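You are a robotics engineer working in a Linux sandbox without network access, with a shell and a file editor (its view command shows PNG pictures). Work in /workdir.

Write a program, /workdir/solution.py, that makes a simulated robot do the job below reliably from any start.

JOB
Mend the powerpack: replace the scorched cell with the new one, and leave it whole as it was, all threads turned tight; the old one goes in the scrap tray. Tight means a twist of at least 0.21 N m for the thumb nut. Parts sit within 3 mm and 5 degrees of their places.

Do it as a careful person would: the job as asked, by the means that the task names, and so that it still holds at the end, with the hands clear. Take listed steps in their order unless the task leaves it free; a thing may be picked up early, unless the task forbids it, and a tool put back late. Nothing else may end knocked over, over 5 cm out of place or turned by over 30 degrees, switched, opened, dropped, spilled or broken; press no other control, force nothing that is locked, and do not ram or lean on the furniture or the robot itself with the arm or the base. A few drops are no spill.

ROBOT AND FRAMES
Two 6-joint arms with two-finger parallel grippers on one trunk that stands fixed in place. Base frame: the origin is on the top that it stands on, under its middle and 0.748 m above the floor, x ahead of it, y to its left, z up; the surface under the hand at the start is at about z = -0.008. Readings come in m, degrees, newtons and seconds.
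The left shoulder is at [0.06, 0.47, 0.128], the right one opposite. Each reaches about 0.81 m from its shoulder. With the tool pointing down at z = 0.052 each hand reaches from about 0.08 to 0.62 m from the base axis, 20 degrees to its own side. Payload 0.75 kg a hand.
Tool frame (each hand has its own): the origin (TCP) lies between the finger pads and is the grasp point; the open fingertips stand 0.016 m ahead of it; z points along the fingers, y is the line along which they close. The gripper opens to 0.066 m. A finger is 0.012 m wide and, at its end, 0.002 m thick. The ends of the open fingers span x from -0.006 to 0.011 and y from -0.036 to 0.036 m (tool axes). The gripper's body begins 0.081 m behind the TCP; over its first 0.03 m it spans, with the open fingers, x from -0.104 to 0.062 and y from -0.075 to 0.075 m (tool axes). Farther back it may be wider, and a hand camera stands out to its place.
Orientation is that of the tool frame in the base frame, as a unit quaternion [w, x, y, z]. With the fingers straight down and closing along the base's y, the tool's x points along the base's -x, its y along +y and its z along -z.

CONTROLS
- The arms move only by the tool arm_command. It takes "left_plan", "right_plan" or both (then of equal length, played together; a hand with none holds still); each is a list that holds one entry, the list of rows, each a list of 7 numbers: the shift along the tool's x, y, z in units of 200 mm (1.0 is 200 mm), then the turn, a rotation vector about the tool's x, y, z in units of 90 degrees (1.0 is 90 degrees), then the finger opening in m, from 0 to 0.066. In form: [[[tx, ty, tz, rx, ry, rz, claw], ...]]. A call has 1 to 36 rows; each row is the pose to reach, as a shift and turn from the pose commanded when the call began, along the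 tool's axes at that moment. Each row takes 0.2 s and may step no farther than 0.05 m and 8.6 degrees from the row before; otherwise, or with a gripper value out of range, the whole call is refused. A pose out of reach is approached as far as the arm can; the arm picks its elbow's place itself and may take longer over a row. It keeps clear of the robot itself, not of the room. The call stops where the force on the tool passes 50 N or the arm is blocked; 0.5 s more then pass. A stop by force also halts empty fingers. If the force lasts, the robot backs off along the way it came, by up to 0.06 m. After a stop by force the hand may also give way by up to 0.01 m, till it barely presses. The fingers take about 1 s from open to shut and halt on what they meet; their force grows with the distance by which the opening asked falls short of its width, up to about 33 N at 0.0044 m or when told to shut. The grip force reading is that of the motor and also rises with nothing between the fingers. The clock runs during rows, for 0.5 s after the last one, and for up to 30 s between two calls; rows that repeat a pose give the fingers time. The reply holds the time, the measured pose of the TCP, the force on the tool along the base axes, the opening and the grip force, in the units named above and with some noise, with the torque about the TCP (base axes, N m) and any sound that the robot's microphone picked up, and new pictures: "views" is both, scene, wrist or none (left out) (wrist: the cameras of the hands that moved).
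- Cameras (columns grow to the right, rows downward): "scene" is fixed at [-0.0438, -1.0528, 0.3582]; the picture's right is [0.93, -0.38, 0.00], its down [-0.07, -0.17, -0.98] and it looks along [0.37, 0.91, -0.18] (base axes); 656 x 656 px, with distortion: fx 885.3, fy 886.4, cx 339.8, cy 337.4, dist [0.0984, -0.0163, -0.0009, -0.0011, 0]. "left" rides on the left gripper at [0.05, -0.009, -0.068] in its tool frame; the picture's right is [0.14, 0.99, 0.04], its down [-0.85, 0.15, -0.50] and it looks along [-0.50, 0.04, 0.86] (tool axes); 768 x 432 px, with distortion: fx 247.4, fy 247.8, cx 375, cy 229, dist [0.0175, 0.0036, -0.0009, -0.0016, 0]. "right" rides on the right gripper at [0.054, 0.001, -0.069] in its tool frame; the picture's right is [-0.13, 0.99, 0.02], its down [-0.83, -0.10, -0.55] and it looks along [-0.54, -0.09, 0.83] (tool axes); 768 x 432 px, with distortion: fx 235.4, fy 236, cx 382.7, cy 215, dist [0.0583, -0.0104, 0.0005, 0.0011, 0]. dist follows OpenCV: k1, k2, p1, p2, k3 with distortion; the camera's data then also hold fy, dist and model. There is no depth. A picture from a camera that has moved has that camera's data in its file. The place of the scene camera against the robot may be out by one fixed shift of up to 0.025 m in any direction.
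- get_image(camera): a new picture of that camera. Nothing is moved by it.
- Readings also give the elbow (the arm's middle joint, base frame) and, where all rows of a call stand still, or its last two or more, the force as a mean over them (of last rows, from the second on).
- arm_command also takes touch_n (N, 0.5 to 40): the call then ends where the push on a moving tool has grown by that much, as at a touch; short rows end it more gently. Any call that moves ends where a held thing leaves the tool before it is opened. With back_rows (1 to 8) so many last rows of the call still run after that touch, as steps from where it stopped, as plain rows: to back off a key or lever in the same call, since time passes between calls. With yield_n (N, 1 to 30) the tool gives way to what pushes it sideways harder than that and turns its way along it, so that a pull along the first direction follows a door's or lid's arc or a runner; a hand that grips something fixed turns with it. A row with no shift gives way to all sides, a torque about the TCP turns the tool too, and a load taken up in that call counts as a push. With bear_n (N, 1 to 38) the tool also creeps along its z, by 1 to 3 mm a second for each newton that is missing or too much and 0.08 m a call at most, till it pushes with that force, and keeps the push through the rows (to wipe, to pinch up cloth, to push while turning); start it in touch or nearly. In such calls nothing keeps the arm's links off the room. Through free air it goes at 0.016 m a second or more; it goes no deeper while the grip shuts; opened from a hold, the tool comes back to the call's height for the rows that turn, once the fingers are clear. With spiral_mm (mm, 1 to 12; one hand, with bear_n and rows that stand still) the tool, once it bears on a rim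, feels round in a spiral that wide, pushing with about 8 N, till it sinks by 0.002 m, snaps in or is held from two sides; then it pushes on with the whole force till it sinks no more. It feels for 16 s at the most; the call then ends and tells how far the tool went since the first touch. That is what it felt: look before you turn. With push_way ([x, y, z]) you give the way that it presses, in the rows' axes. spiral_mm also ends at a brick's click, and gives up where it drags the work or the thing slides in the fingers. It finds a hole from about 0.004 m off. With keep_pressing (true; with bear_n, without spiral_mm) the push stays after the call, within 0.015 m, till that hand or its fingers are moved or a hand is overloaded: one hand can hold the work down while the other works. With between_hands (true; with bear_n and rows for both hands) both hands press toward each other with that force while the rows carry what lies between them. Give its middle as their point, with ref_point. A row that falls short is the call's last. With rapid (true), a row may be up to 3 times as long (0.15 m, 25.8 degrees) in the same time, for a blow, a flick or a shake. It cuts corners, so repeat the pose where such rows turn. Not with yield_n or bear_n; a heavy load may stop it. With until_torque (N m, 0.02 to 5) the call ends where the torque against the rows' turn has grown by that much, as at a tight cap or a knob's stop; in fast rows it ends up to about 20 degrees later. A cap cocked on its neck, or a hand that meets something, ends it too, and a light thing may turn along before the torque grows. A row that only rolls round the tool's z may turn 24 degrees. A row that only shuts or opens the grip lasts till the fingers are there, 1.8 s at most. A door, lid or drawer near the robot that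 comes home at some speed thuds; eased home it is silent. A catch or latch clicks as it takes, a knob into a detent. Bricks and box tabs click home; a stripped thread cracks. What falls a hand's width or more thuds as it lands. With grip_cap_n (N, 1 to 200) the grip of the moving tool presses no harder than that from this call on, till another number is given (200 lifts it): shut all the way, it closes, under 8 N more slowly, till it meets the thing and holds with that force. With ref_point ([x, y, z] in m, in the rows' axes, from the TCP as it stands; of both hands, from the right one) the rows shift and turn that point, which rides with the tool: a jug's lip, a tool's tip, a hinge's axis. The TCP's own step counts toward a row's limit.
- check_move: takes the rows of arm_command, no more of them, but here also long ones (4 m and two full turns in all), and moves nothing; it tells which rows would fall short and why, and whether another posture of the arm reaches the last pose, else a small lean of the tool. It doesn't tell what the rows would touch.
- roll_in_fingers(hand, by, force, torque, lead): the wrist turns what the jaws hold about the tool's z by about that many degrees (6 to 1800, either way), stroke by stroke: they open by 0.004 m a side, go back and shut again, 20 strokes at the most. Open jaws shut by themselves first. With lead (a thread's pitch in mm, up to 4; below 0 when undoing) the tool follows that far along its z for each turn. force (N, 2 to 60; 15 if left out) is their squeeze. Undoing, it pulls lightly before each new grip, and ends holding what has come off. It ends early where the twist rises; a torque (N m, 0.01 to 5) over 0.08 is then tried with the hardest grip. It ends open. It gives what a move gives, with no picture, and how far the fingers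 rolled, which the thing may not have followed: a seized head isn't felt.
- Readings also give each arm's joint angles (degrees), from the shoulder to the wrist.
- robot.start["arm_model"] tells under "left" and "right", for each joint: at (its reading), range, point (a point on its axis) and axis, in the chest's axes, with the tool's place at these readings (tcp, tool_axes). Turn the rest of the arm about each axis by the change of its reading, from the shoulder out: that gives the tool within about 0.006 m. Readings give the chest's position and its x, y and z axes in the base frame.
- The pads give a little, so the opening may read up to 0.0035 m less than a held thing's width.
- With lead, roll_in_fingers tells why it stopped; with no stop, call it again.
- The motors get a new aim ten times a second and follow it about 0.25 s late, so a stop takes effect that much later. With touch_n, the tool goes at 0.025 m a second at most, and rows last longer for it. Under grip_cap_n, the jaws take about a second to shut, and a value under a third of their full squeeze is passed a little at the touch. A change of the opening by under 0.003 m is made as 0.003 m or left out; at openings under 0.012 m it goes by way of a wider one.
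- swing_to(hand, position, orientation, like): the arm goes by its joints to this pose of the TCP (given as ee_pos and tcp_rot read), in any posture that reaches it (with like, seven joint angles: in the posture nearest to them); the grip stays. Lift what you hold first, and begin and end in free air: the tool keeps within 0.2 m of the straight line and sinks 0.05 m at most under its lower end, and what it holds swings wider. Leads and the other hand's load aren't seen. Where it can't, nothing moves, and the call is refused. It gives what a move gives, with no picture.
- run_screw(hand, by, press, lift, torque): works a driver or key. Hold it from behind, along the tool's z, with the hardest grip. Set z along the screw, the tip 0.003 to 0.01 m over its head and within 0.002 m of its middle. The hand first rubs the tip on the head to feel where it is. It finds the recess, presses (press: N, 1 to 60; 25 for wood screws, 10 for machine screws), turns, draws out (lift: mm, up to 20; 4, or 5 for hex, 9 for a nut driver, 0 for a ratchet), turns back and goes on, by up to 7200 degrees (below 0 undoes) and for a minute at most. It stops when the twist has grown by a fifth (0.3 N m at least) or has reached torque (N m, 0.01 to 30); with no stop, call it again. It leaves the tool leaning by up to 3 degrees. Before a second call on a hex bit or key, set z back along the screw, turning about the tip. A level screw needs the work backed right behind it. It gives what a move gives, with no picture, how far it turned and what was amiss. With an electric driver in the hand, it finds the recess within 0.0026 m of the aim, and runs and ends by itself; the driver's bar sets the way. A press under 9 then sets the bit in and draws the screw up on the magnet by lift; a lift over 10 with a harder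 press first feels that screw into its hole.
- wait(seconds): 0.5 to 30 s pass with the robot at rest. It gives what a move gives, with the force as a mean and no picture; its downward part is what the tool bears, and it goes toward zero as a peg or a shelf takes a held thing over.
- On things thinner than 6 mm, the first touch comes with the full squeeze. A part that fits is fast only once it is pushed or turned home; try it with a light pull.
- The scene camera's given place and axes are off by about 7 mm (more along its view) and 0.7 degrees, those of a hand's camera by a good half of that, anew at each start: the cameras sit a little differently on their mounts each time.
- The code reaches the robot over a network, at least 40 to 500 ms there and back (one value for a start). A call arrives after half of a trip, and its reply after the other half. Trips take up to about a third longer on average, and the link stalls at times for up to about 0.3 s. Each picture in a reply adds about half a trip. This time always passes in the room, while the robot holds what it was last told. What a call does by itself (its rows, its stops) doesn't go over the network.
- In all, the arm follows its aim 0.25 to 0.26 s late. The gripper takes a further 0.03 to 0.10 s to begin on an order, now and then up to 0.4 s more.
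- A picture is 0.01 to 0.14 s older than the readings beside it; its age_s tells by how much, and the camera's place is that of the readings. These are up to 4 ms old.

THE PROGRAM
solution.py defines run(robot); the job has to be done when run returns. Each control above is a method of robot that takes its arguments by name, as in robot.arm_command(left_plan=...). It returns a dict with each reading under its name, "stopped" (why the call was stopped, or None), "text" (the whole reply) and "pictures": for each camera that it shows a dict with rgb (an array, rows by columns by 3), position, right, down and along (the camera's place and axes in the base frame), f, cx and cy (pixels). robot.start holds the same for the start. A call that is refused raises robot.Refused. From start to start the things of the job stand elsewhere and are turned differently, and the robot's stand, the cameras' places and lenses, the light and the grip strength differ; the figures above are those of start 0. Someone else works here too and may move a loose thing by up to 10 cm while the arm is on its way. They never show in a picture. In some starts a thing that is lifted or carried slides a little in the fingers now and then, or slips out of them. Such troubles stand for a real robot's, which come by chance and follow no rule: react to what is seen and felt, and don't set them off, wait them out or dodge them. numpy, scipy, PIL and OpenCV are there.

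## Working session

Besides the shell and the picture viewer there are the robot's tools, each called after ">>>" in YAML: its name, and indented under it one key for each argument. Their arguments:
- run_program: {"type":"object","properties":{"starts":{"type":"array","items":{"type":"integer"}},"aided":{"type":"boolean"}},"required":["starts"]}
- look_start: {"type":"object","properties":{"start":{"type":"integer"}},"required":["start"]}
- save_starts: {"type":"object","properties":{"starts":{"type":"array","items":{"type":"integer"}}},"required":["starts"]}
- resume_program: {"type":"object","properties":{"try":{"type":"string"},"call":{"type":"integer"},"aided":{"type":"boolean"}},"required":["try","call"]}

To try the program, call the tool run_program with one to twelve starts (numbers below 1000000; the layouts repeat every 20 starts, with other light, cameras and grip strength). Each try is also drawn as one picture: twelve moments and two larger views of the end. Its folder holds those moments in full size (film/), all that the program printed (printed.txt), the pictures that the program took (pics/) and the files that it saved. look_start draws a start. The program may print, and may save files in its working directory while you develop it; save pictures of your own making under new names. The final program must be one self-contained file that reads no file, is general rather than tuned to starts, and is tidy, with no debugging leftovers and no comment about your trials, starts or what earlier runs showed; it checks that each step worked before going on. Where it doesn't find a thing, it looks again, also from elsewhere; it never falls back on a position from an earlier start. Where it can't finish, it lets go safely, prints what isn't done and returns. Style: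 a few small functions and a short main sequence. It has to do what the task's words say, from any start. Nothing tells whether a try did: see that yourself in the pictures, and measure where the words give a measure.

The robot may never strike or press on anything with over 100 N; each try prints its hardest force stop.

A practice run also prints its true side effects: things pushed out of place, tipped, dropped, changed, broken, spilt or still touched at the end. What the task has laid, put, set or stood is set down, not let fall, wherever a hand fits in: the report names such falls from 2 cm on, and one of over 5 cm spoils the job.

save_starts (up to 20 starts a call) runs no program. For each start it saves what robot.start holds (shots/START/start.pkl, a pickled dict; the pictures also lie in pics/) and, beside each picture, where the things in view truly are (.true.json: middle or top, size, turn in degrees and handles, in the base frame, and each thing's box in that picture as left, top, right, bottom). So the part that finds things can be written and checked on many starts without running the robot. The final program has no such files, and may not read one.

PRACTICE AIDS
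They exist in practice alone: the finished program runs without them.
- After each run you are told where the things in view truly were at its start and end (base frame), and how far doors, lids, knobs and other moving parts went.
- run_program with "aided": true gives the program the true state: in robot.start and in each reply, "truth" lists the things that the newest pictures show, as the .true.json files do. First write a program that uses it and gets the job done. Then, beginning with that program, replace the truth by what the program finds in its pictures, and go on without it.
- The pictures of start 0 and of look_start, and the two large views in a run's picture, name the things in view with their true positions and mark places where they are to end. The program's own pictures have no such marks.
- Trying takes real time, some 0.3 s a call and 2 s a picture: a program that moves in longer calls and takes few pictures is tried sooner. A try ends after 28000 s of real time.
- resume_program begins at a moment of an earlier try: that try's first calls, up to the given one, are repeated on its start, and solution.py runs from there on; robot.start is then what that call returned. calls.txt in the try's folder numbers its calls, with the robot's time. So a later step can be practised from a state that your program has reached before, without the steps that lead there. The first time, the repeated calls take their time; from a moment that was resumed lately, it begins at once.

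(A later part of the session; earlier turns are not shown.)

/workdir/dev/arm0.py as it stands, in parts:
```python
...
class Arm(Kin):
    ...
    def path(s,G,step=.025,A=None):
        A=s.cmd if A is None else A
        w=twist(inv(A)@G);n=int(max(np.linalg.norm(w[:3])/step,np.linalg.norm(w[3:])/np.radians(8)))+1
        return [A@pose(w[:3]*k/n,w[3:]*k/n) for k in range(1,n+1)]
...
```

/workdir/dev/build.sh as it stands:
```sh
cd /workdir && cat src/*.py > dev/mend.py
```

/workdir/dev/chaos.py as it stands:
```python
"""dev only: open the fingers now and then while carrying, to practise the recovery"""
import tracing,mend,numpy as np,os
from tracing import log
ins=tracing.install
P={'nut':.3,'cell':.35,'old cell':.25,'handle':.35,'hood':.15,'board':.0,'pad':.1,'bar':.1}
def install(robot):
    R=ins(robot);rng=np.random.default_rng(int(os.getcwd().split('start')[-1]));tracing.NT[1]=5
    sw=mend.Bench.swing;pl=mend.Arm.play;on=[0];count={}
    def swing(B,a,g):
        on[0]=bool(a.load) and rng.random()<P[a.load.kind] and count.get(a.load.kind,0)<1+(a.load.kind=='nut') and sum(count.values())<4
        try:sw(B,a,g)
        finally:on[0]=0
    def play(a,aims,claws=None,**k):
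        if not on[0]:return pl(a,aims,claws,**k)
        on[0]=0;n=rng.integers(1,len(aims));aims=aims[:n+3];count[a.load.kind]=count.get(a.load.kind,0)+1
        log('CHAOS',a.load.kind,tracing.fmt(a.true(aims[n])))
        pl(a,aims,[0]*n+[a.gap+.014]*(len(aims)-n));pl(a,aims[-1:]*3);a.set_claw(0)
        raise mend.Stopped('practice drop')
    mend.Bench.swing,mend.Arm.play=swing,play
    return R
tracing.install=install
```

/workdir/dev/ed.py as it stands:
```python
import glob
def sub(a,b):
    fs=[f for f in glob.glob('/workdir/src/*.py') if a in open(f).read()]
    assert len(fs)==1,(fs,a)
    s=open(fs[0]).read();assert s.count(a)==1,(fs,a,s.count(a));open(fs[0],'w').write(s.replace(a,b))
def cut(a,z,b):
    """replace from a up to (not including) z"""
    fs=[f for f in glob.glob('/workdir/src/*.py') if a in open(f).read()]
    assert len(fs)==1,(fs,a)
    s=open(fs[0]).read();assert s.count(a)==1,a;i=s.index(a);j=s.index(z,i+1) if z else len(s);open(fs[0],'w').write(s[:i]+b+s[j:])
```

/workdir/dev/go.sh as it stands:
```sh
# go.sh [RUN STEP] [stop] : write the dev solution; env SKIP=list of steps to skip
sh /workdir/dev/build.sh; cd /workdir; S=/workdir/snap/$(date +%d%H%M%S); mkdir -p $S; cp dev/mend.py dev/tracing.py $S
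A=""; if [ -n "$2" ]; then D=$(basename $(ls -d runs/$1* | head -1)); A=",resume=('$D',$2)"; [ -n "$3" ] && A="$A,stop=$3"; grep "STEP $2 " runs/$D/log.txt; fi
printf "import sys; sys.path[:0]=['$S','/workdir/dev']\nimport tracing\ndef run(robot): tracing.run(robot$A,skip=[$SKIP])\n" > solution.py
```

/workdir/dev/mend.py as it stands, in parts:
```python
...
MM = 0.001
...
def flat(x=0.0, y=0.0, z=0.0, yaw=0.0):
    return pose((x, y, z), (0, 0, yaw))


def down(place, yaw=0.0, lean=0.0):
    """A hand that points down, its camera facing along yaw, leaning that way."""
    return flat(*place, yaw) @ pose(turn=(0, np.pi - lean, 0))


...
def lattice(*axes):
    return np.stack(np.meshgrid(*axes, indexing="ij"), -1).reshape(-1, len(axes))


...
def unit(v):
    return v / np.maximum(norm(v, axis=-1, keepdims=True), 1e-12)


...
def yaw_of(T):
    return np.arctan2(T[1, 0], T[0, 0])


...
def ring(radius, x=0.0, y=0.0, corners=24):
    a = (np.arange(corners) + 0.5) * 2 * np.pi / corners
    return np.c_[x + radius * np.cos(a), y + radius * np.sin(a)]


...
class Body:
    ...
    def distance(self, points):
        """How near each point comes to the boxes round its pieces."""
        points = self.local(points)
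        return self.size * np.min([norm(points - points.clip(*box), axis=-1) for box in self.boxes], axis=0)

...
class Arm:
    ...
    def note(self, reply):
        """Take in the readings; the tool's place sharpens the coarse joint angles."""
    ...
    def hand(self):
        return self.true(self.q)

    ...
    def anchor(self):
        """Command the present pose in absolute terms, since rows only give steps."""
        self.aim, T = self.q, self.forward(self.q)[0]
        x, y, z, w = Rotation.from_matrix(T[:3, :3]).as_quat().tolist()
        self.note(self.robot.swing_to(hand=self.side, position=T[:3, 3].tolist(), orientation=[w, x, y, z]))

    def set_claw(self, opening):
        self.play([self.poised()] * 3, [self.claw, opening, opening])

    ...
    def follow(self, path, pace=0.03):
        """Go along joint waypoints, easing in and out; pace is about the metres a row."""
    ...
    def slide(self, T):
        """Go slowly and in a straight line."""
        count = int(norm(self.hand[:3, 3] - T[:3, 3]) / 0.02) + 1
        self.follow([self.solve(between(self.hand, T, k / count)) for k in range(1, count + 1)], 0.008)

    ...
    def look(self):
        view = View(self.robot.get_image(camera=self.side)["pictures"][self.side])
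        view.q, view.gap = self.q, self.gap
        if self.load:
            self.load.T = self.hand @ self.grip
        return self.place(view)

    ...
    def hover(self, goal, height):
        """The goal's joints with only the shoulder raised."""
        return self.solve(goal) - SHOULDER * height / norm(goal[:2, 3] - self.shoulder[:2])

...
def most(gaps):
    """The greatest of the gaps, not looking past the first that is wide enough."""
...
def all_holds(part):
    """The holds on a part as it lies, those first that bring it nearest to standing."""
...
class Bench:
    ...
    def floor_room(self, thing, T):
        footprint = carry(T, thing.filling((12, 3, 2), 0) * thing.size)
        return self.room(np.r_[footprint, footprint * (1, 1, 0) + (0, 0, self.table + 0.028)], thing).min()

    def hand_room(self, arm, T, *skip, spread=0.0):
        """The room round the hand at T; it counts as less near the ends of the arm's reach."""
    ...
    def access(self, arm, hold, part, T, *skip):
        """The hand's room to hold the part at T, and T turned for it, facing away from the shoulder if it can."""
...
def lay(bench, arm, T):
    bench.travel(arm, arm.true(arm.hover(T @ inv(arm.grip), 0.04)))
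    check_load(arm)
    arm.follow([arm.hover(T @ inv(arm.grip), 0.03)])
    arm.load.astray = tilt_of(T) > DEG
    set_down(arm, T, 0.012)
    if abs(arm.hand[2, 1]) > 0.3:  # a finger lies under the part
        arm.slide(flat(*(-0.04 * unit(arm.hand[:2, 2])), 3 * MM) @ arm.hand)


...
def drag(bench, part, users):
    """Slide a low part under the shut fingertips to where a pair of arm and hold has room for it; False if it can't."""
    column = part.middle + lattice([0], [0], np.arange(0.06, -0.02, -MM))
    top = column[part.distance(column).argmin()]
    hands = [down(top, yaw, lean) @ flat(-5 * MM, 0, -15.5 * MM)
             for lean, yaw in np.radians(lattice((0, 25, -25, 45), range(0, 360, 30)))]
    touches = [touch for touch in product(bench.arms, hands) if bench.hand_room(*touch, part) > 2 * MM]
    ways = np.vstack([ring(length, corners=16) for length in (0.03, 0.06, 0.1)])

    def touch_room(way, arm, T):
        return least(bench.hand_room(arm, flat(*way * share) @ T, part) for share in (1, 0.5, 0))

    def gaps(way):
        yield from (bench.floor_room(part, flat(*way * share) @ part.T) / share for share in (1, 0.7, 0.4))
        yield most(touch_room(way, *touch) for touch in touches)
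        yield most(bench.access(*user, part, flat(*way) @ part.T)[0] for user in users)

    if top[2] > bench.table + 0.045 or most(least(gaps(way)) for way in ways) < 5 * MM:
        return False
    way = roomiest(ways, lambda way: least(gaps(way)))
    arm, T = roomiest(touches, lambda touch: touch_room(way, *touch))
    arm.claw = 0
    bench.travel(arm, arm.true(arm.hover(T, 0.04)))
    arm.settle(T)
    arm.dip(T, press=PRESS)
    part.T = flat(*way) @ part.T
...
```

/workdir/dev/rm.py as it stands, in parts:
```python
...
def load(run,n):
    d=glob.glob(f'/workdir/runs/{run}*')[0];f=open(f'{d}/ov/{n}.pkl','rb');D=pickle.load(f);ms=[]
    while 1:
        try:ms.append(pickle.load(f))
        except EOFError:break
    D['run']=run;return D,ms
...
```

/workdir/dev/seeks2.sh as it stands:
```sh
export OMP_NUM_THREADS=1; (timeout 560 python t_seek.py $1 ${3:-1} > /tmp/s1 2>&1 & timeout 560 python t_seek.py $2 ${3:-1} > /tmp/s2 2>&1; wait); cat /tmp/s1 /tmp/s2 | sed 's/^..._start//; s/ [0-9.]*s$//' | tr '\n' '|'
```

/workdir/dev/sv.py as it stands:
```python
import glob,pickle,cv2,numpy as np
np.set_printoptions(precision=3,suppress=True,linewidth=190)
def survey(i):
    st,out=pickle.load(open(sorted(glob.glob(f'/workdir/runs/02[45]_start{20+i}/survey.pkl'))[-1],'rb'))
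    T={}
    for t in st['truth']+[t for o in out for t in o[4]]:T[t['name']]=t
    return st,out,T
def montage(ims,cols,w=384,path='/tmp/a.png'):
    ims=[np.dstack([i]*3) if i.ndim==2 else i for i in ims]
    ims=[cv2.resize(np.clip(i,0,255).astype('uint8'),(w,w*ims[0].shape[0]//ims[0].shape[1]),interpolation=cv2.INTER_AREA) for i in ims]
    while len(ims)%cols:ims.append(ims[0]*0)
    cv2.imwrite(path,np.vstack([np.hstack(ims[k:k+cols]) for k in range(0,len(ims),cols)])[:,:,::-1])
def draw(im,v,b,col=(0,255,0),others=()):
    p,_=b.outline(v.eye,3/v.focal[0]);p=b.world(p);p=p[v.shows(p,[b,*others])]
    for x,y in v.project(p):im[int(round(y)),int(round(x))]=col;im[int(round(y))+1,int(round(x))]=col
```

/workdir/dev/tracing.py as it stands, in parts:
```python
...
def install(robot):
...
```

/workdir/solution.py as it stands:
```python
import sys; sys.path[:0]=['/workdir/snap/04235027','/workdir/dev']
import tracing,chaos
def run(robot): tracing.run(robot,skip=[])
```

```bash
cd /workdir/dev; cat c.py rec.py | head -90; python c.py 059_start87 207 218
```

```text
import sys,pickle,glob,numpy as np
np.set_printoptions(precision=3,suppress=True,linewidth=200)
f=open(glob.glob(f'/workdir/runs/{sys.argv[1]}*/calls.pkl')[0],'rb');a,b=map(int,sys.argv[2:4]);s=(sys.argv+['left'])[4]
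while 1:
    try:n,p,name,k,r=pickle.load(f)
    except EOFError:break
    if a<=n<=b and name!='get_image':
        pl=k.get(s+'_plan',[[[]]])[0]
        print(n,name[:3],len(pl),np.array(pl[-1]),r['time_s'],r[s+'_ee_pos'],r[s+'_joint angles'],'F',r[s+'_wrist_force'],r[s+'_wrist_torque'],r[s+'_finger_gap'])
"""dev only: records calls and replies"""
import pickle, numpy as np, time
np.set_printoptions(precision=2,suppress=True,linewidth=200)
class Rec:
    def __init__(s,robot):
        s.r=robot;s.start=robot.start;s.Refused=robot.Refused;s.n=0;s.npic=0;s.f=open('calls.pkl','wb');s.truth={};s.logf=open('log.txt','w');s.last=robot.start;s.t=0;s.truth_now=[]
    def log(s,*a):
        print(f'[{s.n} p{s.npic}]',*a,file=s.logf,flush=True)
    def __getattr__(s,name):
        def call(**k):
            s.n+=1
            try: r=getattr(s.r,name)(**k)
            except s.Refused as e:
                s.log('REFUSED',name,e);raise
            if r.get('pictures'):s.npic+=1;s.truth_now=r.get('truth') or []
            s.last=r;s.t=r.get('time_s',s.t)
            pickle.dump((s.n,s.npic,name,k,{a:b for a,b in r.items() if a!='pictures'}),s.f);s.f.flush()
            extra=[l for l in r['text'].split('\n') if not l.startswith(('left_','right_','chest','time_s','left joints','right joints','taken','head'))]
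            extra=[l for l in extra if not l.startswith("stops so far")]
            if r.get("stopped") or (extra and name!='check_move'):s.log(name,'STOP' if r.get('stopped') else '',' | '.join(extra) or r.get('stopped'))
            return r
        return call
207 arm 3 [ 0.001 -0.     0.004  0.     0.001  0.     0.03 ] 668.1 [0.3626, 0.4581, 0.021] [2.9, 4.7, 0.0, 127.5, -1.3, 48.8, -7.8] F [-4.6, 0.8, 1.8] [-0.03, -0.18, 0.0] 0.0296
208 arm 3 [-0.013  0.004 -0.028 -0.001 -0.011 -0.004  0.   ] 669.7 [0.3619, 0.4582, 0.0202] [2.9, 4.8, 0.0, 127.5, -1.4, 49.0, -7.6] F [0.3, -0.1, -0.5] [-0.05, 0.29, 0.05] 0.0108
209 arm 8 [-0.056  0.012 -0.223 -0.013 -0.09  -0.003  0.   ] 671.9 [0.3726, 0.4571, 0.0601] [3.0, -2.5, 0.0, 127.5, -1.3, 49.1, -7.7] F [1.0, -0.6, -8.1] [0.05, -0.18, -0.01] 0.0108
210 arm 24 [ 0.263  0.304 -0.042 -0.657  0.24  -0.396  0.   ] 677.8 [0.3384, 0.5282, 0.0754] [15.5, 18.5, 0.0, 117.0, -40.8, 90.6, 66.1] F [1.5, 0.3, 3.9] [0.21, 0.17, 0.07] 0.0108
211 arm 4 [ 0.013 -0.031  0.031 -0.019  0.007  0.016  0.   ] 679.2 [0.336, 0.5274, 0.0649] [15.8, 20.8, 0.0, 117.0, -40.7, 90.6, 66.1] F [0.4, 0.4, 2.6] [-0.06, -0.07, -0.01] 0.0108
212 arm 23 [ 0.054 -0.119  0.111 -0.059  0.025  0.056  0.   ] 684.4 [0.3268, 0.5302, 0.038] [16.0, 27.6, 0.0, 117.2, -41.2, 91.1, 66.4] F [1.0, -2.8, 15.8] [-0.25, -0.25, -0.03] 0.0108
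213 arm 10 [ 0.009 -0.024  0.021 -0.012  0.005  0.011  0.   ] 687.0 [0.3265, 0.5306, 0.0378] [16.1, 28.1, 0.0, 117.1, -41.5, 91.6, 66.4] F [-6.5, -2.2, 27.7] [-1.1, -0.79, -0.15] 0.0108
214 arm 3 [-0.025  0.055 -0.051  0.011 -0.013 -0.023  0.029] 688.4 [0.3266, 0.5306, 0.038] [16.1, 28.1, 0.0, 117.0, -41.5, 91.7, 66.4] F [-7.8, 2.6, 3.5] [-0.64, -0.39, -0.15] 0.0298
215 arm 7 [-0.004 -0.082 -0.192 -0.004  0.003  0.001  0.029] 690.5 [0.3474, 0.4955, 0.0395] [19.9, 31.3, 0.0, 109.4, -37.9, 96.5, 65.6] F [-8.3, 3.9, 2.5] [-0.16, -0.21, -0.14] 0.0298
216 arm 30 [ 0.139  0.56  -0.046  0.684  0.165 -0.228  0.029] 697.5 [0.3051, 0.5122, 0.1487] [-7.7, -17.9, 0.0, 124.1, -2.7, 75.0, 45.4] F [-0.6, -0.1, 4.2] [-0.08, 0.28, 0.03] 0.0298
217 arm 3 [-0.006 -0.003 -0.032  0.009 -0.009 -0.002  0.066] 699.3 [0.3051, 0.5122, 0.1485] [-7.7, -17.9, 0.0, 124.1, -2.7, 75.0, 45.5] F [-0.5, 0.6, -2.8] [0.06, -0.12, -0.01] 0.0658
```

```bash
cd /workdir/dev; cat > exp60.py <<'E'
import mend,tracing,pickle,numpy as np
from mend import *
def run(robot,variant):
    R=tracing.install(robot);n,p,B=pickle.load(open('/workdir/runs/059_start87/state4.pkl','rb'));a=B.left;a.robot=R;a.note(robot.start);a.claw=0
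    def peek(s):
        t=[t for t in a.look().truth if 'handle' in t['name']]
        print(s,[(np.array(t['centre'])*1e3,t['tilt'],t['yaw']) for t in t],'hand',a.hand[:3,3]*1e3,a.gap,a.reply['left_wrist_force'])
    a.anchor();peek('held')
    for o in variant[0]:a.set_claw(o*MM);peek(f'open {o}')
    for d in variant[1]:a.slide(flat(*(-d*MM*unit(a.hand[:2,2])),variant[2]*MM)@a.hand);peek(f'slide {d}')
    a.follow([a.hover(a.hand,.05)]);peek('up')
E
cd ..; printf "import sys; sys.path[:0]=['/workdir/dev']\nimport exp60\ndef run(robot): exp60.run(robot,((29.6,),(10,10,10,10,10,10),.7))\n" > solution.py
```

```text
(no output)
```

>>> resume_program:
  try: "059_start87"
  call: 213
  aided: true

```text
start 87: the program ran to its end; ended at 701 s after 18 calls; force stops 0; side effects: none; picture: runs/060_start87/film.png
truly, at the start (base frame, m): powerpack base middle [0.162, 0.022, 0.061], turned -114.0 degrees; cell middle [0.318, 0.108, 0.029], turned -150.0 degrees; pack hood middle [0.162, 0.022, 0.056], turned -114.0 degrees; carrying handle middle [0.162, 0.022, 0.122], turned -114.0 degrees; thumb nut middle [0.198, 0.101, 0.123], turned -108.0 degrees; thumb nut middle [0.126, -0.058, 0.122], turned 68.0 degrees; pack scrap top [0.324, -0.158, 0.001], turned -97.0 degrees; scrap tray middle [0.324, -0.158, 0.011], turned -97.0 degrees; leaflet middle [0.501, 0.13, 0.122], turned -101.0 degrees; mug middle [-0.049, -0.189, 0.044], turned -112.0 degrees
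truly, at the end (base frame, m): powerpack base middle [0.162, 0.041, 0.061], turned -114.0 degrees; cell middle [0.318, 0.108, 0.029], turned -150.0 degrees; pack hood middle [0.162, 0.042, 0.056], turned -114.0 degrees; carrying handle middle [0.321, 0.516, 0.014], turned 35.0 degrees; thumb nut middle [0.48, 0.498, 0.005], turned 66.0 degrees; pack scrap top [0.324, -0.158, 0.001], turned -97.0 degrees; leaflet middle [0.501, 0.13, 0.122], turned -101.0 degrees; scrap tray middle [0.324, -0.158, 0.011], turned -97.0 degrees
held [(array([311., 533.,  17.]), 26, 30.0)] hand [320.3 524.6  33.7] 0.0108 [-1.3, -1.4, 12.7]
open 29.6 [(array([314., 528.,  14.]), 2, 30.0)] hand [320.3 524.5  33.9] 0.0298 [-9.3, 2.3, 7.0]
slide 10 [(array([320., 518.,  14.]), 0, 34.0)] hand [326.7 514.5  33.3] 0.0298 [-7.8, 3.6, 3.0]
slide 10 [(array([321., 516.,  14.]), 0, 35.0)] hand [332.8 505.3  33.1] 0.0298 [-8.1, 3.5, 2.2]
slide 10 [(array([321., 516.,  14.]), 0, 35.0)] hand [339.3 496.4  32.9] 0.0298 [-9.7, 5.1, 4.2]
slide 10 [(array([321., 516.,  14.]), 0, 35.0)] hand [346.6 488.3  32.8] 0.0298 [-9.0, 5.4, 5.0]
slide 10 [(array([321., 516.,  14.]), 0, 35.0)] hand [353.2 480.6  32.8] 0.0298 [-9.9, 4.9, 5.3]
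slide 10 [(array([321., 516.,  14.]), 0, 35.0)] hand [359.1 470.9  32.6] 0.0298 [-8.1, 5.2, 4.2]
up [(array([321., 516.,  14.]), 0, 35.0)] hand [369.9 465.4  78.4] 0.0298 [4.8, -1.4, -5.6]
```

```bash
cd /workdir; printf "import sys; sys.path[:0]=['/workdir/dev']\nimport exp60\ndef run(robot): exp60.run(robot,((38,42),(50,),0))\n" > solution.py; cat /tmp/dry.out | cut -c1-300
```

```text
0 2 ok 24s rows 2137 looks 100 drags 0 least -5 scrap old cell right [ 309. -475. 310.] [] 0 
1 2 FAIL 26s rows 1197 looks 50 drags 1 least 3 take off nut left [158. 160. 89.] ['take off pad: there is no room for the hand @take_off>fetch>roomiest', 'take off pad: there is no room for the hand @take_off>fetch>roomiest'] 3 [('pad', 90, array([129., 19.]))]
2 2 FAIL 21s rows 1833 looks 88 drags 0 least 1 take off handle left [377. 426. 35.] ['put on board: there is no room for the hand @put_on>mount>fetch>roomiest', 'put on board: there is no room for the hand @put_on>mount>fetch>roomiest'] 3 [('board', 0, array([321., 302.]))]
3 2 ok 30s rows 2604 looks 102 drags 0 least 1 put on handle left [281. 130. 89.] [] 1 
4 2 ok 15s rows 1895 looks 104 drags 0 least 2 put on handle left [300. 226. 90.] [] 2 
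5 2 ok 35s rows 2700 looks 117 drags 2 least -5 bring pack into reach left [392. 121. 236.] [] 2 
6 2 ok 37s rows 2427 looks 100 drags 0 least 2 put on handle left [169. 98. 95.] [] 1 
7 2 ok 34s rows 3486 looks 145 drags 1 least -5 scrap old cell right [ 302. -476. 308.] [] 7 
8 2 ok 28s rows 2232 looks 96 drags 0 least -0 fit new cell right [ 310. -470. 327.] [] 0 
9 2 FAIL 7s rows 639 looks 25 drags 0 least 8 take off hood left [319. 87. 97.] ['take off board: there is no room for the hand @take_off>fetch>roomiest', 'take off board: there is no room for the hand @take_off>fetch>roomiest'] 1 [('board', 90, array([353., 100.]))]
10 2 ok 34s rows 2795 looks 107 drags 0 least 0 put on handle left [206. 72. 100.] [] 1 
11 2 ok 44s rows 3414 looks 132 drags 0 least 0 take off pad left [251. 38. 29.] [] 4 
12 2 ok 21s rows 1880 looks 96 drags 0 least 0 put on handle left [277. 162. 94.] [] 1 
13 2 ok 42s rows 3089 looks 124 drags 1 least -5 put on bar right [205. -69. 26.] [] 4 
14 2 ok 14s rows 2738 looks 114 drags 0 least 2 put on handle left [409. 141. 92.] [] 2 
15 2 ok 42s rows 2855 looks 108 drags 0 least 3 put on handle left [273. 57. 92.] [] 1 
16 2 ok 31s rows 3989 looks 150 drags 1 least -5 take off nut left [321. 474. 112.] [] 5 
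17 2 ok 55s rows 3275 looks 132 drags 0 least 0 put on handle left [350. 106. 96.] [] 3 
18 2 ok 29s rows 2866 looks 124 drags 1 least -5 scrap old cell right [ 336. -462. 306.] [] 3 
19 2 ok 15s rows 2278 looks 96 drags 0 least 2 put on bar left [341. 487. 235.] [] 1 
```

>>> resume_program:
  try: "059_start87"
  call: 213
  aided: true

```text
start 87: the program ran to its end; ended at 696 s after 10 calls; force stops 0; side effects: none; picture: runs/061_start87/film.png
truly, at the start (base frame, m): powerpack base middle [0.162, 0.022, 0.061], turned -114.0 degrees; cell middle [0.318, 0.108, 0.029], turned -150.0 degrees; pack hood middle [0.162, 0.022, 0.056], turned -114.0 degrees; carrying handle middle [0.162, 0.022, 0.122], turned -114.0 degrees; thumb nut middle [0.198, 0.101, 0.123], turned -108.0 degrees; thumb nut middle [0.126, -0.058, 0.122], turned 68.0 degrees; pack scrap top [0.324, -0.158, 0.001], turned -97.0 degrees; scrap tray middle [0.324, -0.158, 0.011], turned -97.0 degrees; leaflet middle [0.501, 0.13, 0.122], turned -101.0 degrees; mug middle [-0.049, -0.189, 0.044], turned -112.0 degrees
truly, at the end (base frame, m): powerpack base middle [0.162, 0.041, 0.061], turned -114.0 degrees; cell middle [0.318, 0.108, 0.029], turned -150.0 degrees; pack hood middle [0.162, 0.042, 0.056], turned -114.0 degrees; carrying handle middle [0.314, 0.528, 0.014], turned 30.0 degrees; thumb nut middle [0.48, 0.498, 0.005], turned 66.0 degrees; thumb nut middle [0.419, 0.498, 0.005], turned -114.0 degrees; pack scrap top [0.324, -0.158, 0.001], turned -97.0 degrees; leaflet middle [0.501, 0.13, 0.122], turned -101.0 degrees; scrap tray middle [0.324, -0.158, 0.011], turned -97.0 degrees
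held [(array([311., 533.,  17.]), 26, 30.0)] hand [320.3 524.6  33.7] 0.0108 [-1.3, -1.4, 12.7]
open 38 [(array([314., 528.,  14.]), 0, 30.0)] hand [320.3 524.5  33.9] 0.0378 [-9.3, 2.3, 7.0]
open 42 [(array([314., 528.,  14.]), 0, 30.0)] hand [320.3 524.5  33.9] 0.0419 [-1.8, 0.6, 5.1]
slide 50 [(array([314., 528.,  14.]), 0, 30.0)] hand [346.3 479.5  33.9] 0.0419 [-8.4, 3.7, 3.2]
up [(array([314., 528.,  14.]), 0, 30.0)] hand [358.  474.3  78.2] 0.0419 [0.5, 0.4, -6.9]
```

```bash
cd /workdir/dev; python - <<'E'
from ed import *
sub('''        arm.slide(flat(*(-0.04 * unit(arm.hand[:2, 2])), 3 * MM) @ arm.hand)
''','''        arm.set_claw(arm.claw + 0.012)
        arm.slide(flat(*(-0.05 * unit(arm.hand[:2, 2]))) @ arm.hand)
''')
E
sh build.sh; cat dmap.py; python dmap.py 1_2 2_2 9_2
```

```text
from rm import *
ims=[]
for a in sys.argv[1:]:
    B=pickle.load(open(f'/tmp/dry/{a}.pkl','rb'));im=cmap(B).copy();cv2.putText(im,a,(20,40),0,1,(255,255,255),2);ims.append(im)
while len(ims)%2:ims.append(ims[0]*0)
cv2.imwrite('/tmp/a.png',np.vstack([np.hstack(ims[i:i+2]) for i in range(0,len(ims),2)])[:,:,::-1])
```

View /tmp/a.png

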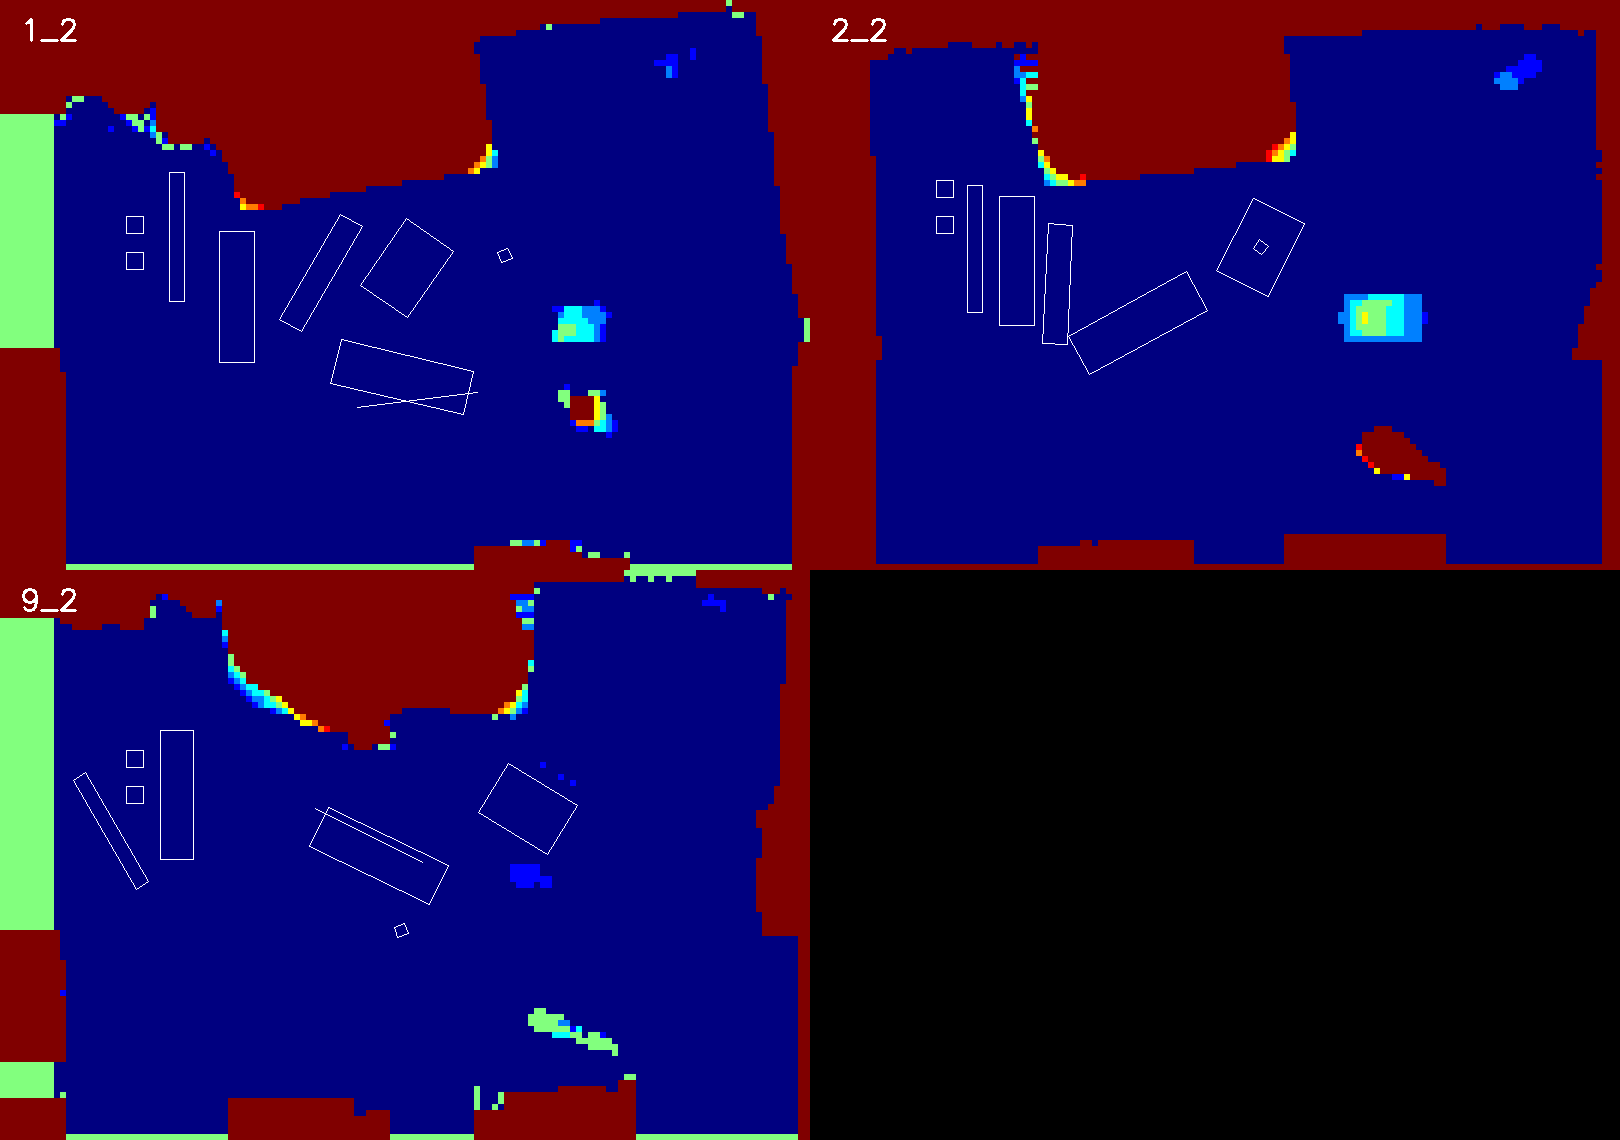

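```bash
cd /workdir/dev; cat > /tmp/t.py <<'E'
import sys;sys.path.insert(0,'/workdir/dev')
from rm import *
bench=pickle.load(open('/tmp/dry/2_2.pkl','rb'));part=bench.pack.layers[2]
users = [(other, hold) for hold in all_holds(part) for other in bench.arms]
column = part.middle + lattice([0], [0], np.arange(0.06, -0.02, -MM))
top = column[part.distance(column).argmin()]
hands = [down(top, yaw, lean) @ flat(-5 * MM, 0, -15.5 * MM) for lean, yaw in np.radians(lattice((0, 25, -25, 45), range(0, 360, 30)))]
touches = [touch for touch in product(bench.arms, hands) if bench.hand_room(*touch, part) > 2 * MM]
print(len(touches),max(bench.hand_room(*touch, part) for touch in product(bench.arms, hands)),max(bench.hand_room(*touch, part,spread=-.022) for touch in product(bench.arms, hands)),bench.floor_room(part,part.T))
for way in np.vstack([ring(length, corners=16) for length in (0.03, 0.06, 0.1)]):
    g=[bench.floor_room(part, flat(*way * share) @ part.T) / share for share in (1, 0.7, 0.4)]
    if min(g)>.002:print(way*1e3,np.array(g)*1e3,1e3*most(bench.access(*user, part, flat(*way) @ part.T)[0] for user in users))
E
python /tmp/t.py
```

```text
7 0.02277825693276651 0.028340107914398113 0.0035773511221246436
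[29.4  5.9] [ 8.4 12.  12.2] 0.0
[-29.4   5.9] [ 8.8  6.1 16.8] 0.0
[58.8 11.7] [ 2.6  8.7 26.2] 0.0
[-58.8  11.7] [ 6.9 10.6 12.5] 0.0
[ 58.8 -11.7] [ 4.4 28.9 16.1] 0.0
```

```bash
cd /workdir/dev; python - <<'E'
from ed import *
sub('''    ways = np.vstack([ring(length, corners=16) for length in (0.03, 0.06, 0.1)])
''','''    ways = [length * flat(yaw=yaw_of(part.T) + turn)[:2, 0]
            for length, turn in lattice((0.03, 0.06, 0.1, 0.15), np.radians(range(0, 360, 20)))]
''')
sub('''for share in (1, 0.7, 0.4))''','''for share in (1, 0.75, 0.5, 0.25))''')
sub('''for way in ways) < 5 * MM:''','''for way in ways) < 3 * MM:''')
E
sh build.sh; python dry.py "[2]" "[2]" 0.12 0.03; ls ../runs | tail -30 | tr '\n' ' '; sh seeks2.sh 058 059
```

```text
2 2 FAIL 21s rows 1835 looks 88 drags 0 least -2 take off handle left [385. 427.  32.] ['put on board: there is no room for the hand @put_on>mount>fetch>roomiest', 'put on board: there is no room for the hand @put_on>mount>fetch>roomiest'] 3 [('board', 0, array([321., 302.]))]
054_start60 055_start63 055_start66 055_start68 055_start72 055_start77 056_start61 056_start64 056_start67 056_start69 056_start70 056_start71 056_start73 056_start74 056_start75 056_start76 056_start78 056_start79 057_start73 058_start73 059_start80 059_start84 059_start87 059_start90 059_start93 059_start95 059_start96 059_start99 060_start87 061_start87 
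Still running in the background as job /tmp/bash_jobs.1000/f2536b5cb281 (pid 24307).
```

```bash
sleep 20; cat /tmp/bash_jobs.1000/f2536b5cb281/stdout | tail -1; cd /workdir/dev; sed -i 's/^for way in .*/for way in [length * flat(yaw=yaw_of(part.T) + turn)[:2, 0] for length, turn in lattice((0.03, 0.06, 0.1, 0.15), np.radians(range(0, 360, 20)))]:/; s/(1, 0.7, 0.4)/(1,.75,.5,.25)/' /tmp/t.py; python /tmp/t.py
```

```text
054_start60 055_start63 055_start66 055_start68 055_start72 055_start77 056_start61 056_start64 056_start67 056_start69 056_start70 056_start71 056_start73 056_start74 056_start75 056_start76 056_start78 056_start79 057_start73 058_start73 059_start80 059_start84 059_start87 059_start90 059_start93 059_start95 059_start96 059_start99 060_start87 061_start87 73 113 hood 0 0.58|80 42 nut 0 BAD(0.44 130mm 118/0)|80 45 nut 0 BAD(0.41 267mm 70/0)|80 48 nut 0 BAD(0.00 150mm 0/0)|80 51 nut 90 0.31|87 46 handle 90 0.48|87 49 handle 90 0.46|87 52 handle 90 0.49|87 56 handle 0 0.55|87 59 handle 0 0.57|90 74 old cell 90 0.73|90 126 handle 90 0.57|90 129 handle 90 0.57|90 132 handle 90 BAD(0.21 104mm 83/90)|90 135 handle 90 BAD(0.00 347mm 0/90)|90 138 handle 90 BAD(0.00 343mm 0/90)|90 141 handle 90 0.69|90 144 handle 90 0.63|90 147 handle 90 BAD(0.00 342mm 0/90)|90 151 handle 90 BAD(0.00 215mm 0/90)|90 154 handle 90 0.61|90 157 handle 90 BAD(0.00 343mm 0/90)|90 160 handle 90 0.65|90 163 handle 90 0.53|90 167 handle 90 0.62|90 170 handle 90 0.51|90 173 handle 90 0.52|90 177 handle 90 0.58|90 181 handle 90 0.61|90 184 handle 90 BAD(0.00 199mm 0/90)|90 187 handle 90 BAD(0.00 200mm 0/90)|93 56 pad 0 0.82|93 62 pad 0 0.84|93 68 pad 0 0.81|93 74 pad 0 0.87|93 80 pad 0 0.83|95 46 handle 90 0.57|95 49 handle 90 0.63|95 52 handle 90 0.63|95 55 handle 90 0.63|7 0.02277825693276651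 0.028340107914398113 0.0035773511221246436
[30.  -1.4] [13.7  9.7  2.2 18.3] 0.0
[28.6  8.9] [ 5.5 11.3 12.3 28. ] 0.0
[-27.7  11.6] [ 6.1 10.9 19.6 19.4] 0.0
[59.9 -2.8] [ 3.3 21.9 27.3  4.3] 0.0
[-99.9   4.7] [ 3.7  2.2 12.2 10.2] 0.0
```

```bash
cd /workdir; sed -i "s/^P=.*/P={'nut':.12,'cell':.5,'old cell':.3,'handle':.35,'hood':.08,'board':.08,'pad':.08,'bar':.08}/" dev/chaos.py; sh dev/go.sh; sed -i 's/^import tracing/import tracing,chaos/' solution.py; cat solution.py
```

```text
import sys; sys.path[:0]=['/workdir/snap/05013025','/workdir/dev']
import tracing,chaos
def run(robot): tracing.run(robot,skip=[])
```

>>> run_program:
  starts: [101,102,103,105,108,111,114,117]
  aided: true

```text
start 101: the program ran to its end; ended at 2810 s after 984 calls; force stops 0; side effects: none; picture: runs/062_start101/film.png
truly, at the start (base frame, m): powerpack base middle [0.177, 0.019, 0.059], turned -90.0 degrees; cell middle [0.354, -0.132, 0.026], turned -136.0 degrees; pack hood middle [0.177, 0.019, 0.053], turned -90.0 degrees; carrying handle middle [0.177, 0.019, 0.122], turned -90.0 degrees; thumb nut middle [0.176, 0.11, 0.123], turned -88.0 degrees; thumb nut middle [0.177, -0.072, 0.122], turned 115.0 degrees; pack scrap top [0.336, 0.028, -0.004], turned -36.0 degrees; scrap tray middle [0.336, 0.028, 0.006], turned -36.0 degrees; mug middle [0.096, -0.243, 0.04], turned 159.0 degrees; leaflet middle [0.562, 0.119, 0.135], turned -80.0 degrees
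truly, at the end (base frame, m): powerpack base middle [0.179, 0.022, 0.059], turned -89.0 degrees; pack hood middle [0.179, 0.023, 0.053], turned -89.0 degrees; carrying handle middle [0.179, 0.021, 0.122], turned -89.0 degrees; thumb nut middle [0.178, 0.113, 0.122], turned -5.0 degrees; thumb nut middle [0.181, -0.069, 0.122], turned -7.0 degrees; scorched cell middle [0.339, 0.026, 0.029], turned -56.0 degrees; pack scrap top [0.336, 0.028, -0.004], turned -36.0 degrees; mug middle [0.096, -0.243, 0.04], turned 159.0 degrees
fit new cell: practice drop
fit new cell: the left hand cannot get at the cell
put on handle: practice drop
put on nut: practice drop

start 102: the program ran to its end; ended at 2073 s after 755 calls; force stops 0; side effects: pack burnt was dropped, not set down; picture: runs/062_start102/film.png
truly, at the start (base frame, m): powerpack base middle [0.257, 0.17, 0.059], turned -61.0 degrees; cell middle [0.174, 0.049, 0.026], turned -28.0 degrees; pack hood middle [0.257, 0.17, 0.054], turned -61.0 degrees; carrying handle middle [0.257, 0.17, 0.121], turned -61.0 degrees; thumb nut middle [0.214, 0.249, 0.122], turned 93.0 degrees; thumb nut middle [0.301, 0.092, 0.121], turned -61.0 degrees; pack scrap top [0.386, -0.036, -0.003], turned -27.0 degrees
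truly, at the end (base frame, m): powerpack base middle [0.254, 0.174, 0.059], turned -62.0 degrees; pack hood middle [0.254, 0.174, 0.054], turned -62.0 degrees; carrying handle middle [0.254, 0.173, 0.121], turned -62.0 degrees; thumb nut middle [0.212, 0.253, 0.121], turned 28.0 degrees; thumb nut middle [0.296, 0.095, 0.121], turned -125.0 degrees; scorched cell middle [0.415, -0.037, 0.006], turned -171.0 degrees; pack scrap top [0.387, -0.032, -0.003], turned -28.0 degrees; mug middle [0.039, -0.244, 0.041], turned -134.0 degrees
scrap old cell: practice drop
fit new cell: practice drop

start 103: the program ran to its end; ended at 2638 s after 691 calls; force stops 0; side effects: none; picture: runs/062_start103/film.png
truly, at the start (base frame, m): powerpack base middle [0.294, 0.137, 0.058], turned -103.0 degrees; cell middle [0.22, -0.336, 0.024], turned 164.0 degrees; pack hood middle [0.294, 0.137, 0.052], turned -103.0 degrees; carrying handle middle [0.294, 0.137, 0.121], turned -103.0 degrees; thumb nut middle [0.314, 0.227, 0.121], turned -103.0 degrees; thumb nut middle [0.273, 0.048, 0.121], turned -126.0 degrees; pack scrap top [0.322, -0.155, -0.006], turned 146.0 degrees; leaflet middle [0.521, 0.004, 0.123], turned -84.0 degrees
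truly, at the end (base frame, m): powerpack base middle [0.293, 0.136, 0.058], turned -103.0 degrees; cell middle [0.308, 0.199, 0.034], turned -103.0 degrees; cell middle [0.302, 0.174, 0.034], turned -103.0 degrees; cell middle [0.296, 0.148, 0.034], turned -103.0 degrees; cell middle [0.211, 0.145, 0.0], turned 123.0 degrees; cell middle [0.284, 0.098, 0.034], turned -103.0 degrees; cell middle [0.278, 0.073, 0.034], turned -103.0 degrees; contact bar middle [0.195, -0.028, -0.006], turned 1.0 degrees; spacer pad middle [0.106, 0.157, -0.005], turned 12.0 degrees; charging board middle [0.211, 0.264, -0.003], turned 31.0 degrees; pack hood middle [0.43, 0.356, 0.042], turned 0.0 degrees; carrying handle middle [0.429, 0.426, 0.008], turned 1.0 degrees; thumb nut middle [0.368, 0.495, -0.001], turned 24.0 degrees; scorched cell middle [0.333, -0.14, 0.028], turned 60.0 degrees; pack scrap top [0.325, -0.151, -0.006], turned 148.0 degrees; scrap tray middle [0.325, -0.151, 0.005], turned 148.0 degrees
take off handle: practice drop
scrap old cell: practice drop
fit new cell: practice drop
fit new cell: the cell is not to be seen
fit new cell: the cell is not to be seen
fit new cell: the cell is not to be seen
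fit new cell: the cell is not to be seen
fit new cell: the cell is not to be seen
dev abort

start 105: the program ran to its end; ended at 1259 s after 399 calls; force stops 0; side effects: none; picture: runs/062_start105/film.png
truly, at the start (base frame, m): powerpack base middle [0.187, 0.163, 0.063], turned -20.0 degrees; cell middle [0.219, -0.055, 0.03], turned 176.0 degrees; pack hood middle [0.187, 0.163, 0.058], turned -20.0 degrees; carrying handle middle [0.187, 0.163, 0.127], turned -20.0 degrees; thumb nut middle [0.102, 0.195, 0.126], turned -20.0 degrees; thumb nut middle [0.273, 0.131, 0.128], turned -80.0 degrees; pack scrap top [0.33, -0.115, 0.0], turned 12.0 degrees
truly, at the end (base frame, m): powerpack base middle [0.188, 0.162, 0.063], turned -20.0 degrees; cell middle [0.127, 0.185, 0.04], turned -20.0 degrees; cell middle [0.219, -0.055, 0.03], turned 176.0 degrees; cell middle [0.175, 0.167, 0.04], turned -20.0 degrees; cell middle [0.2, 0.158, 0.04], turned -20.0 degrees; cell middle [0.224, 0.149, 0.04], turned -20.0 degrees; cell middle [0.248, 0.14, 0.04], turned -20.0 degrees; contact bar middle [0.139, -0.031, 0.0], turned -60.0 degrees; spacer pad middle [0.301, 0.01, 0.001], turned 0.0 degrees; charging board middle [0.279, 0.321, 0.003], turned 0.0 degrees; pack hood middle [0.42, 0.422, 0.047], turned 0.0 degrees; carrying handle middle [0.359, 0.52, 0.014], turned 30.0 degrees; scorched cell middle [0.244, -0.151, 0.03], turned -69.0 degrees; pack scrap top [0.33, -0.115, 0.0], turned 11.0 degrees; scrap tray middle [0.33, -0.115, 0.01], turned 11.0 degrees; leaflet middle [0.529, 0.058, 0.136], turned -82.0 degrees
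take off handle: practice drop
scrap old cell: practice drop
scrap old cell: there is no room for the hand
scrap old cell: there is no room for the hand
scrap old cell: there is no room for the hand
scrap old cell: there is no room for the hand
scrap old cell: there is no room for the hand
dev abort

start 108: the program ran to its end; ended at 699 s after 223 calls; force stops 0; side effects: none; picture: runs/062_start108/film.png
truly, at the start (base frame, m): powerpack base middle [0.308, 0.099, 0.063], turned -65.0 degrees; cell middle [0.202, -0.23, 0.028], turned 117.0 degrees; pack hood middle [0.308, 0.099, 0.057], turned -65.0 degrees; carrying handle middle [0.308, 0.099, 0.128], turned -65.0 degrees; thumb nut middle [0.269, 0.184, 0.128], turned -139.0 degrees; thumb nut middle [0.348, 0.013, 0.129], turned -85.0 degrees; pack scrap top [0.141, 0.039, -0.003], turned 92.0 degrees; leaflet middle [0.506, 0.027, 0.118], turned -92.0 degrees; scrap tray middle [0.141, 0.039, 0.008], turned 92.0 degrees
truly, at the end (base frame, m): powerpack base middle [0.271, 0.098, 0.063], turned -80.0 degrees; cell middle [0.202, -0.23, 0.028], turned 117.0 degrees; cell middle [0.264, 0.138, 0.039], turned -80.0 degrees; cell middle [0.268, 0.111, 0.039], turned -80.0 degrees; cell middle [0.273, 0.085, 0.039], turned -80.0 degrees; cell middle [0.277, 0.059, 0.039], turned -80.0 degrees; cell middle [0.282, 0.032, 0.039], turned -80.0 degrees; contact bar middle [0.271, 0.099, 0.078], turned -80.0 degrees; spacer pad middle [0.271, 0.099, 0.088], turned -80.0 degrees; charging board middle [0.27, 0.099, 0.1], turned -80.0 degrees; pack hood middle [0.415, 0.433, 0.032], turned -43.0 degrees; carrying handle middle [0.313, 0.65, 0.012], turned 3.0 degrees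; thumb nut middle [0.478, 0.485, 0.003], turned -23.0 degrees; scorched cell middle [0.259, 0.164, 0.039], turned -80.0 degrees; pack scrap top [0.141, 0.039, -0.003], turned 92.0 degrees; leaflet middle [0.506, 0.027, 0.118], turned -92.0 degrees
take off handle: practice drop
take off handle: the handle lies in its seat
take off hood: practice drop
take off hood: there is no room for the hand
take off hood: there is no room for the hand
take off hood: there is no room for the hand
take off hood: there is no room for the hand
take off hood: there is no room for the hand
dev abort

start 111: the program ran to its end; ended at 3817 s after 945 calls; force stops 0; side effects: none; picture: runs/062_start111/film.png
truly, at the start (base frame, m): powerpack base middle [0.173, 0.128, 0.054], turned -126.0 degrees; cell middle [0.236, -0.13, 0.023], turned 9.0 degrees; pack hood middle [0.173, 0.128, 0.049], turned -126.0 degrees; carrying handle middle [0.173, 0.128, 0.112], turned -126.0 degrees; thumb nut middle [0.223, 0.195, 0.113], turned 4.0 degrees; thumb nut middle [0.124, 0.061, 0.111], turned -126.0 degrees; pack scrap top [0.299, -0.233, -0.004], turned -91.0 degrees; scrap tray middle [0.299, -0.233, 0.007], turned -91.0 degrees; leaflet middle [0.484, 0.096, 0.116], turned -101.0 degrees
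truly, at the end (base frame, m): powerpack base middle [0.173, 0.127, 0.054], turned -127.0 degrees; cell middle [0.208, 0.175, 0.033], turned -127.0 degrees; cell middle [0.251, -0.155, 0.001], turned -119.0 degrees; cell middle [0.18, 0.136, 0.033], turned -127.0 degrees; cell middle [0.166, 0.117, 0.033], turned -127.0 degrees; cell middle [0.152, 0.098, 0.033], turned -127.0 degrees; cell middle [0.138, 0.079, 0.033], turned -127.0 degrees; contact bar middle [0.286, 0.082, -0.004], turned 30.0 degrees; spacer pad middle [0.063, 0.221, -0.003], turned 0.0 degrees; charging board middle [0.281, 0.322, -0.002], turned 0.0 degrees; pack hood middle [0.422, 0.424, 0.039], turned 0.0 degrees; carrying handle middle [0.478, 0.535, 0.008], turned -30.0 degrees; thumb nut middle [0.361, 0.493, 0.0], turned 155.0 degrees; thumb nut middle [0.421, 0.494, 0.0], turned 66.0 degrees; scorched cell middle [0.301, -0.241, 0.027], turned 101.0 degrees; pack scrap top [0.299, -0.244, -0.004], turned -87.0 degrees
take off board: the fingers missed the board
scrap old cell: practice drop
fit new cell: practice drop
fit new cell: the fingers do not get round the cell
fit new cell: the fingers do not get round the cell
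fit new cell: the left hand cannot get at the cell
fit new cell: the left hand cannot get at the cell
fit new cell: the cell is not to be seen
dev abort

start 114: the program ran to its end; ended at 1958 s after 710 calls; force stops 0; side effects: none; picture: runs/062_start114/film.png
truly, at the start (base frame, m): powerpack base middle [0.397, 0.13, 0.06], turned -124.0 degrees; cell middle [0.109, 0.007, 0.028], turned -130.0 degrees; pack hood middle [0.397, 0.13, 0.055], turned -124.0 degrees; carrying handle middle [0.397, 0.13, 0.121], turned -124.0 degrees; thumb nut middle [0.446, 0.202, 0.121], turned 27.0 degrees; thumb nut middle [0.349, 0.057, 0.12], turned -124.0 degrees; pack scrap top [0.427, -0.186, 0.0], turned -88.0 degrees; scrap tray middle [0.427, -0.186, 0.01], turned -88.0 degrees; mug middle [0.041, -0.177, 0.044], turned -148.0 degrees; leaflet middle [0.616, -0.078, 0.125], turned -85.0 degrees
truly, at the end (base frame, m): powerpack base middle [0.4, 0.135, 0.06], turned -128.0 degrees; pack hood middle [0.399, 0.135, 0.055], turned -128.0 degrees; carrying handle middle [0.4, 0.135, 0.121], turned -128.0 degrees; thumb nut middle [0.454, 0.203, 0.12], turned 69.0 degrees; thumb nut middle [0.346, 0.066, 0.12], turned -94.0 degrees; scorched cell middle [0.41, -0.24, 0.021], turned 85.0 degrees; pack scrap top [0.425, -0.186, 0.0], turned -88.0 degrees; scrap tray middle [0.425, -0.186, 0.01], turned -88.0 degrees
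scrap old cell: practice drop
fit new cell: practice drop

start 117: the program ran to its end; ended at 3531 s after 1009 calls; force stops 0; side effects: none; picture: runs/062_start117/film.png
truly, at the start (base frame, m): powerpack base middle [0.316, -0.011, 0.06], turned -98.0 degrees; cell middle [0.073, -0.294, 0.025], turned 7.0 degrees; pack hood middle [0.316, -0.011, 0.054], turned -98.0 degrees; carrying handle middle [0.316, -0.011, 0.126], turned -98.0 degrees; thumb nut middle [0.328, 0.083, 0.127], turned 132.0 degrees; thumb nut middle [0.303, -0.104, 0.125], turned -98.0 degrees; leaflet middle [0.579, -0.003, 0.121], turned -96.0 degrees; scrap tray middle [0.177, -0.03, 0.005], turned 123.0 degrees; mug middle [-0.016, -0.24, 0.038], turned 174.0 degrees
truly, at the end (base frame, m): powerpack base middle [0.29, 0.113, 0.06], turned -82.0 degrees; pack hood middle [0.289, 0.113, 0.054], turned -83.0 degrees; carrying handle middle [0.289, 0.113, 0.126], turned -83.0 degrees; thumb nut middle [0.277, 0.207, 0.125], turned -102.0 degrees; thumb nut middle [0.279, 0.036, 0.123], turned -148.0 degrees; scorched cell middle [0.152, -0.035, 0.004], turned -6.0 degrees; pack scrap top [0.165, -0.037, -0.006], turned 123.0 degrees; scrap tray middle [0.165, -0.037, 0.005], turned 123.0 degrees; leaflet middle [0.579, -0.003, 0.121], turned -96.0 degrees
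scrap old cell: practice drop
fit new cell: practice drop
put on handle: practice drop
put on handle: the handle has moved
put on nut: practice drop
put on nut: the nut is not to be seen
put on nut: the nut is not to be seen
put on nut: the nut is not to be seen
put on nut: there is no room for the hand
put on nut: there is no room for the hand
dev abort
```

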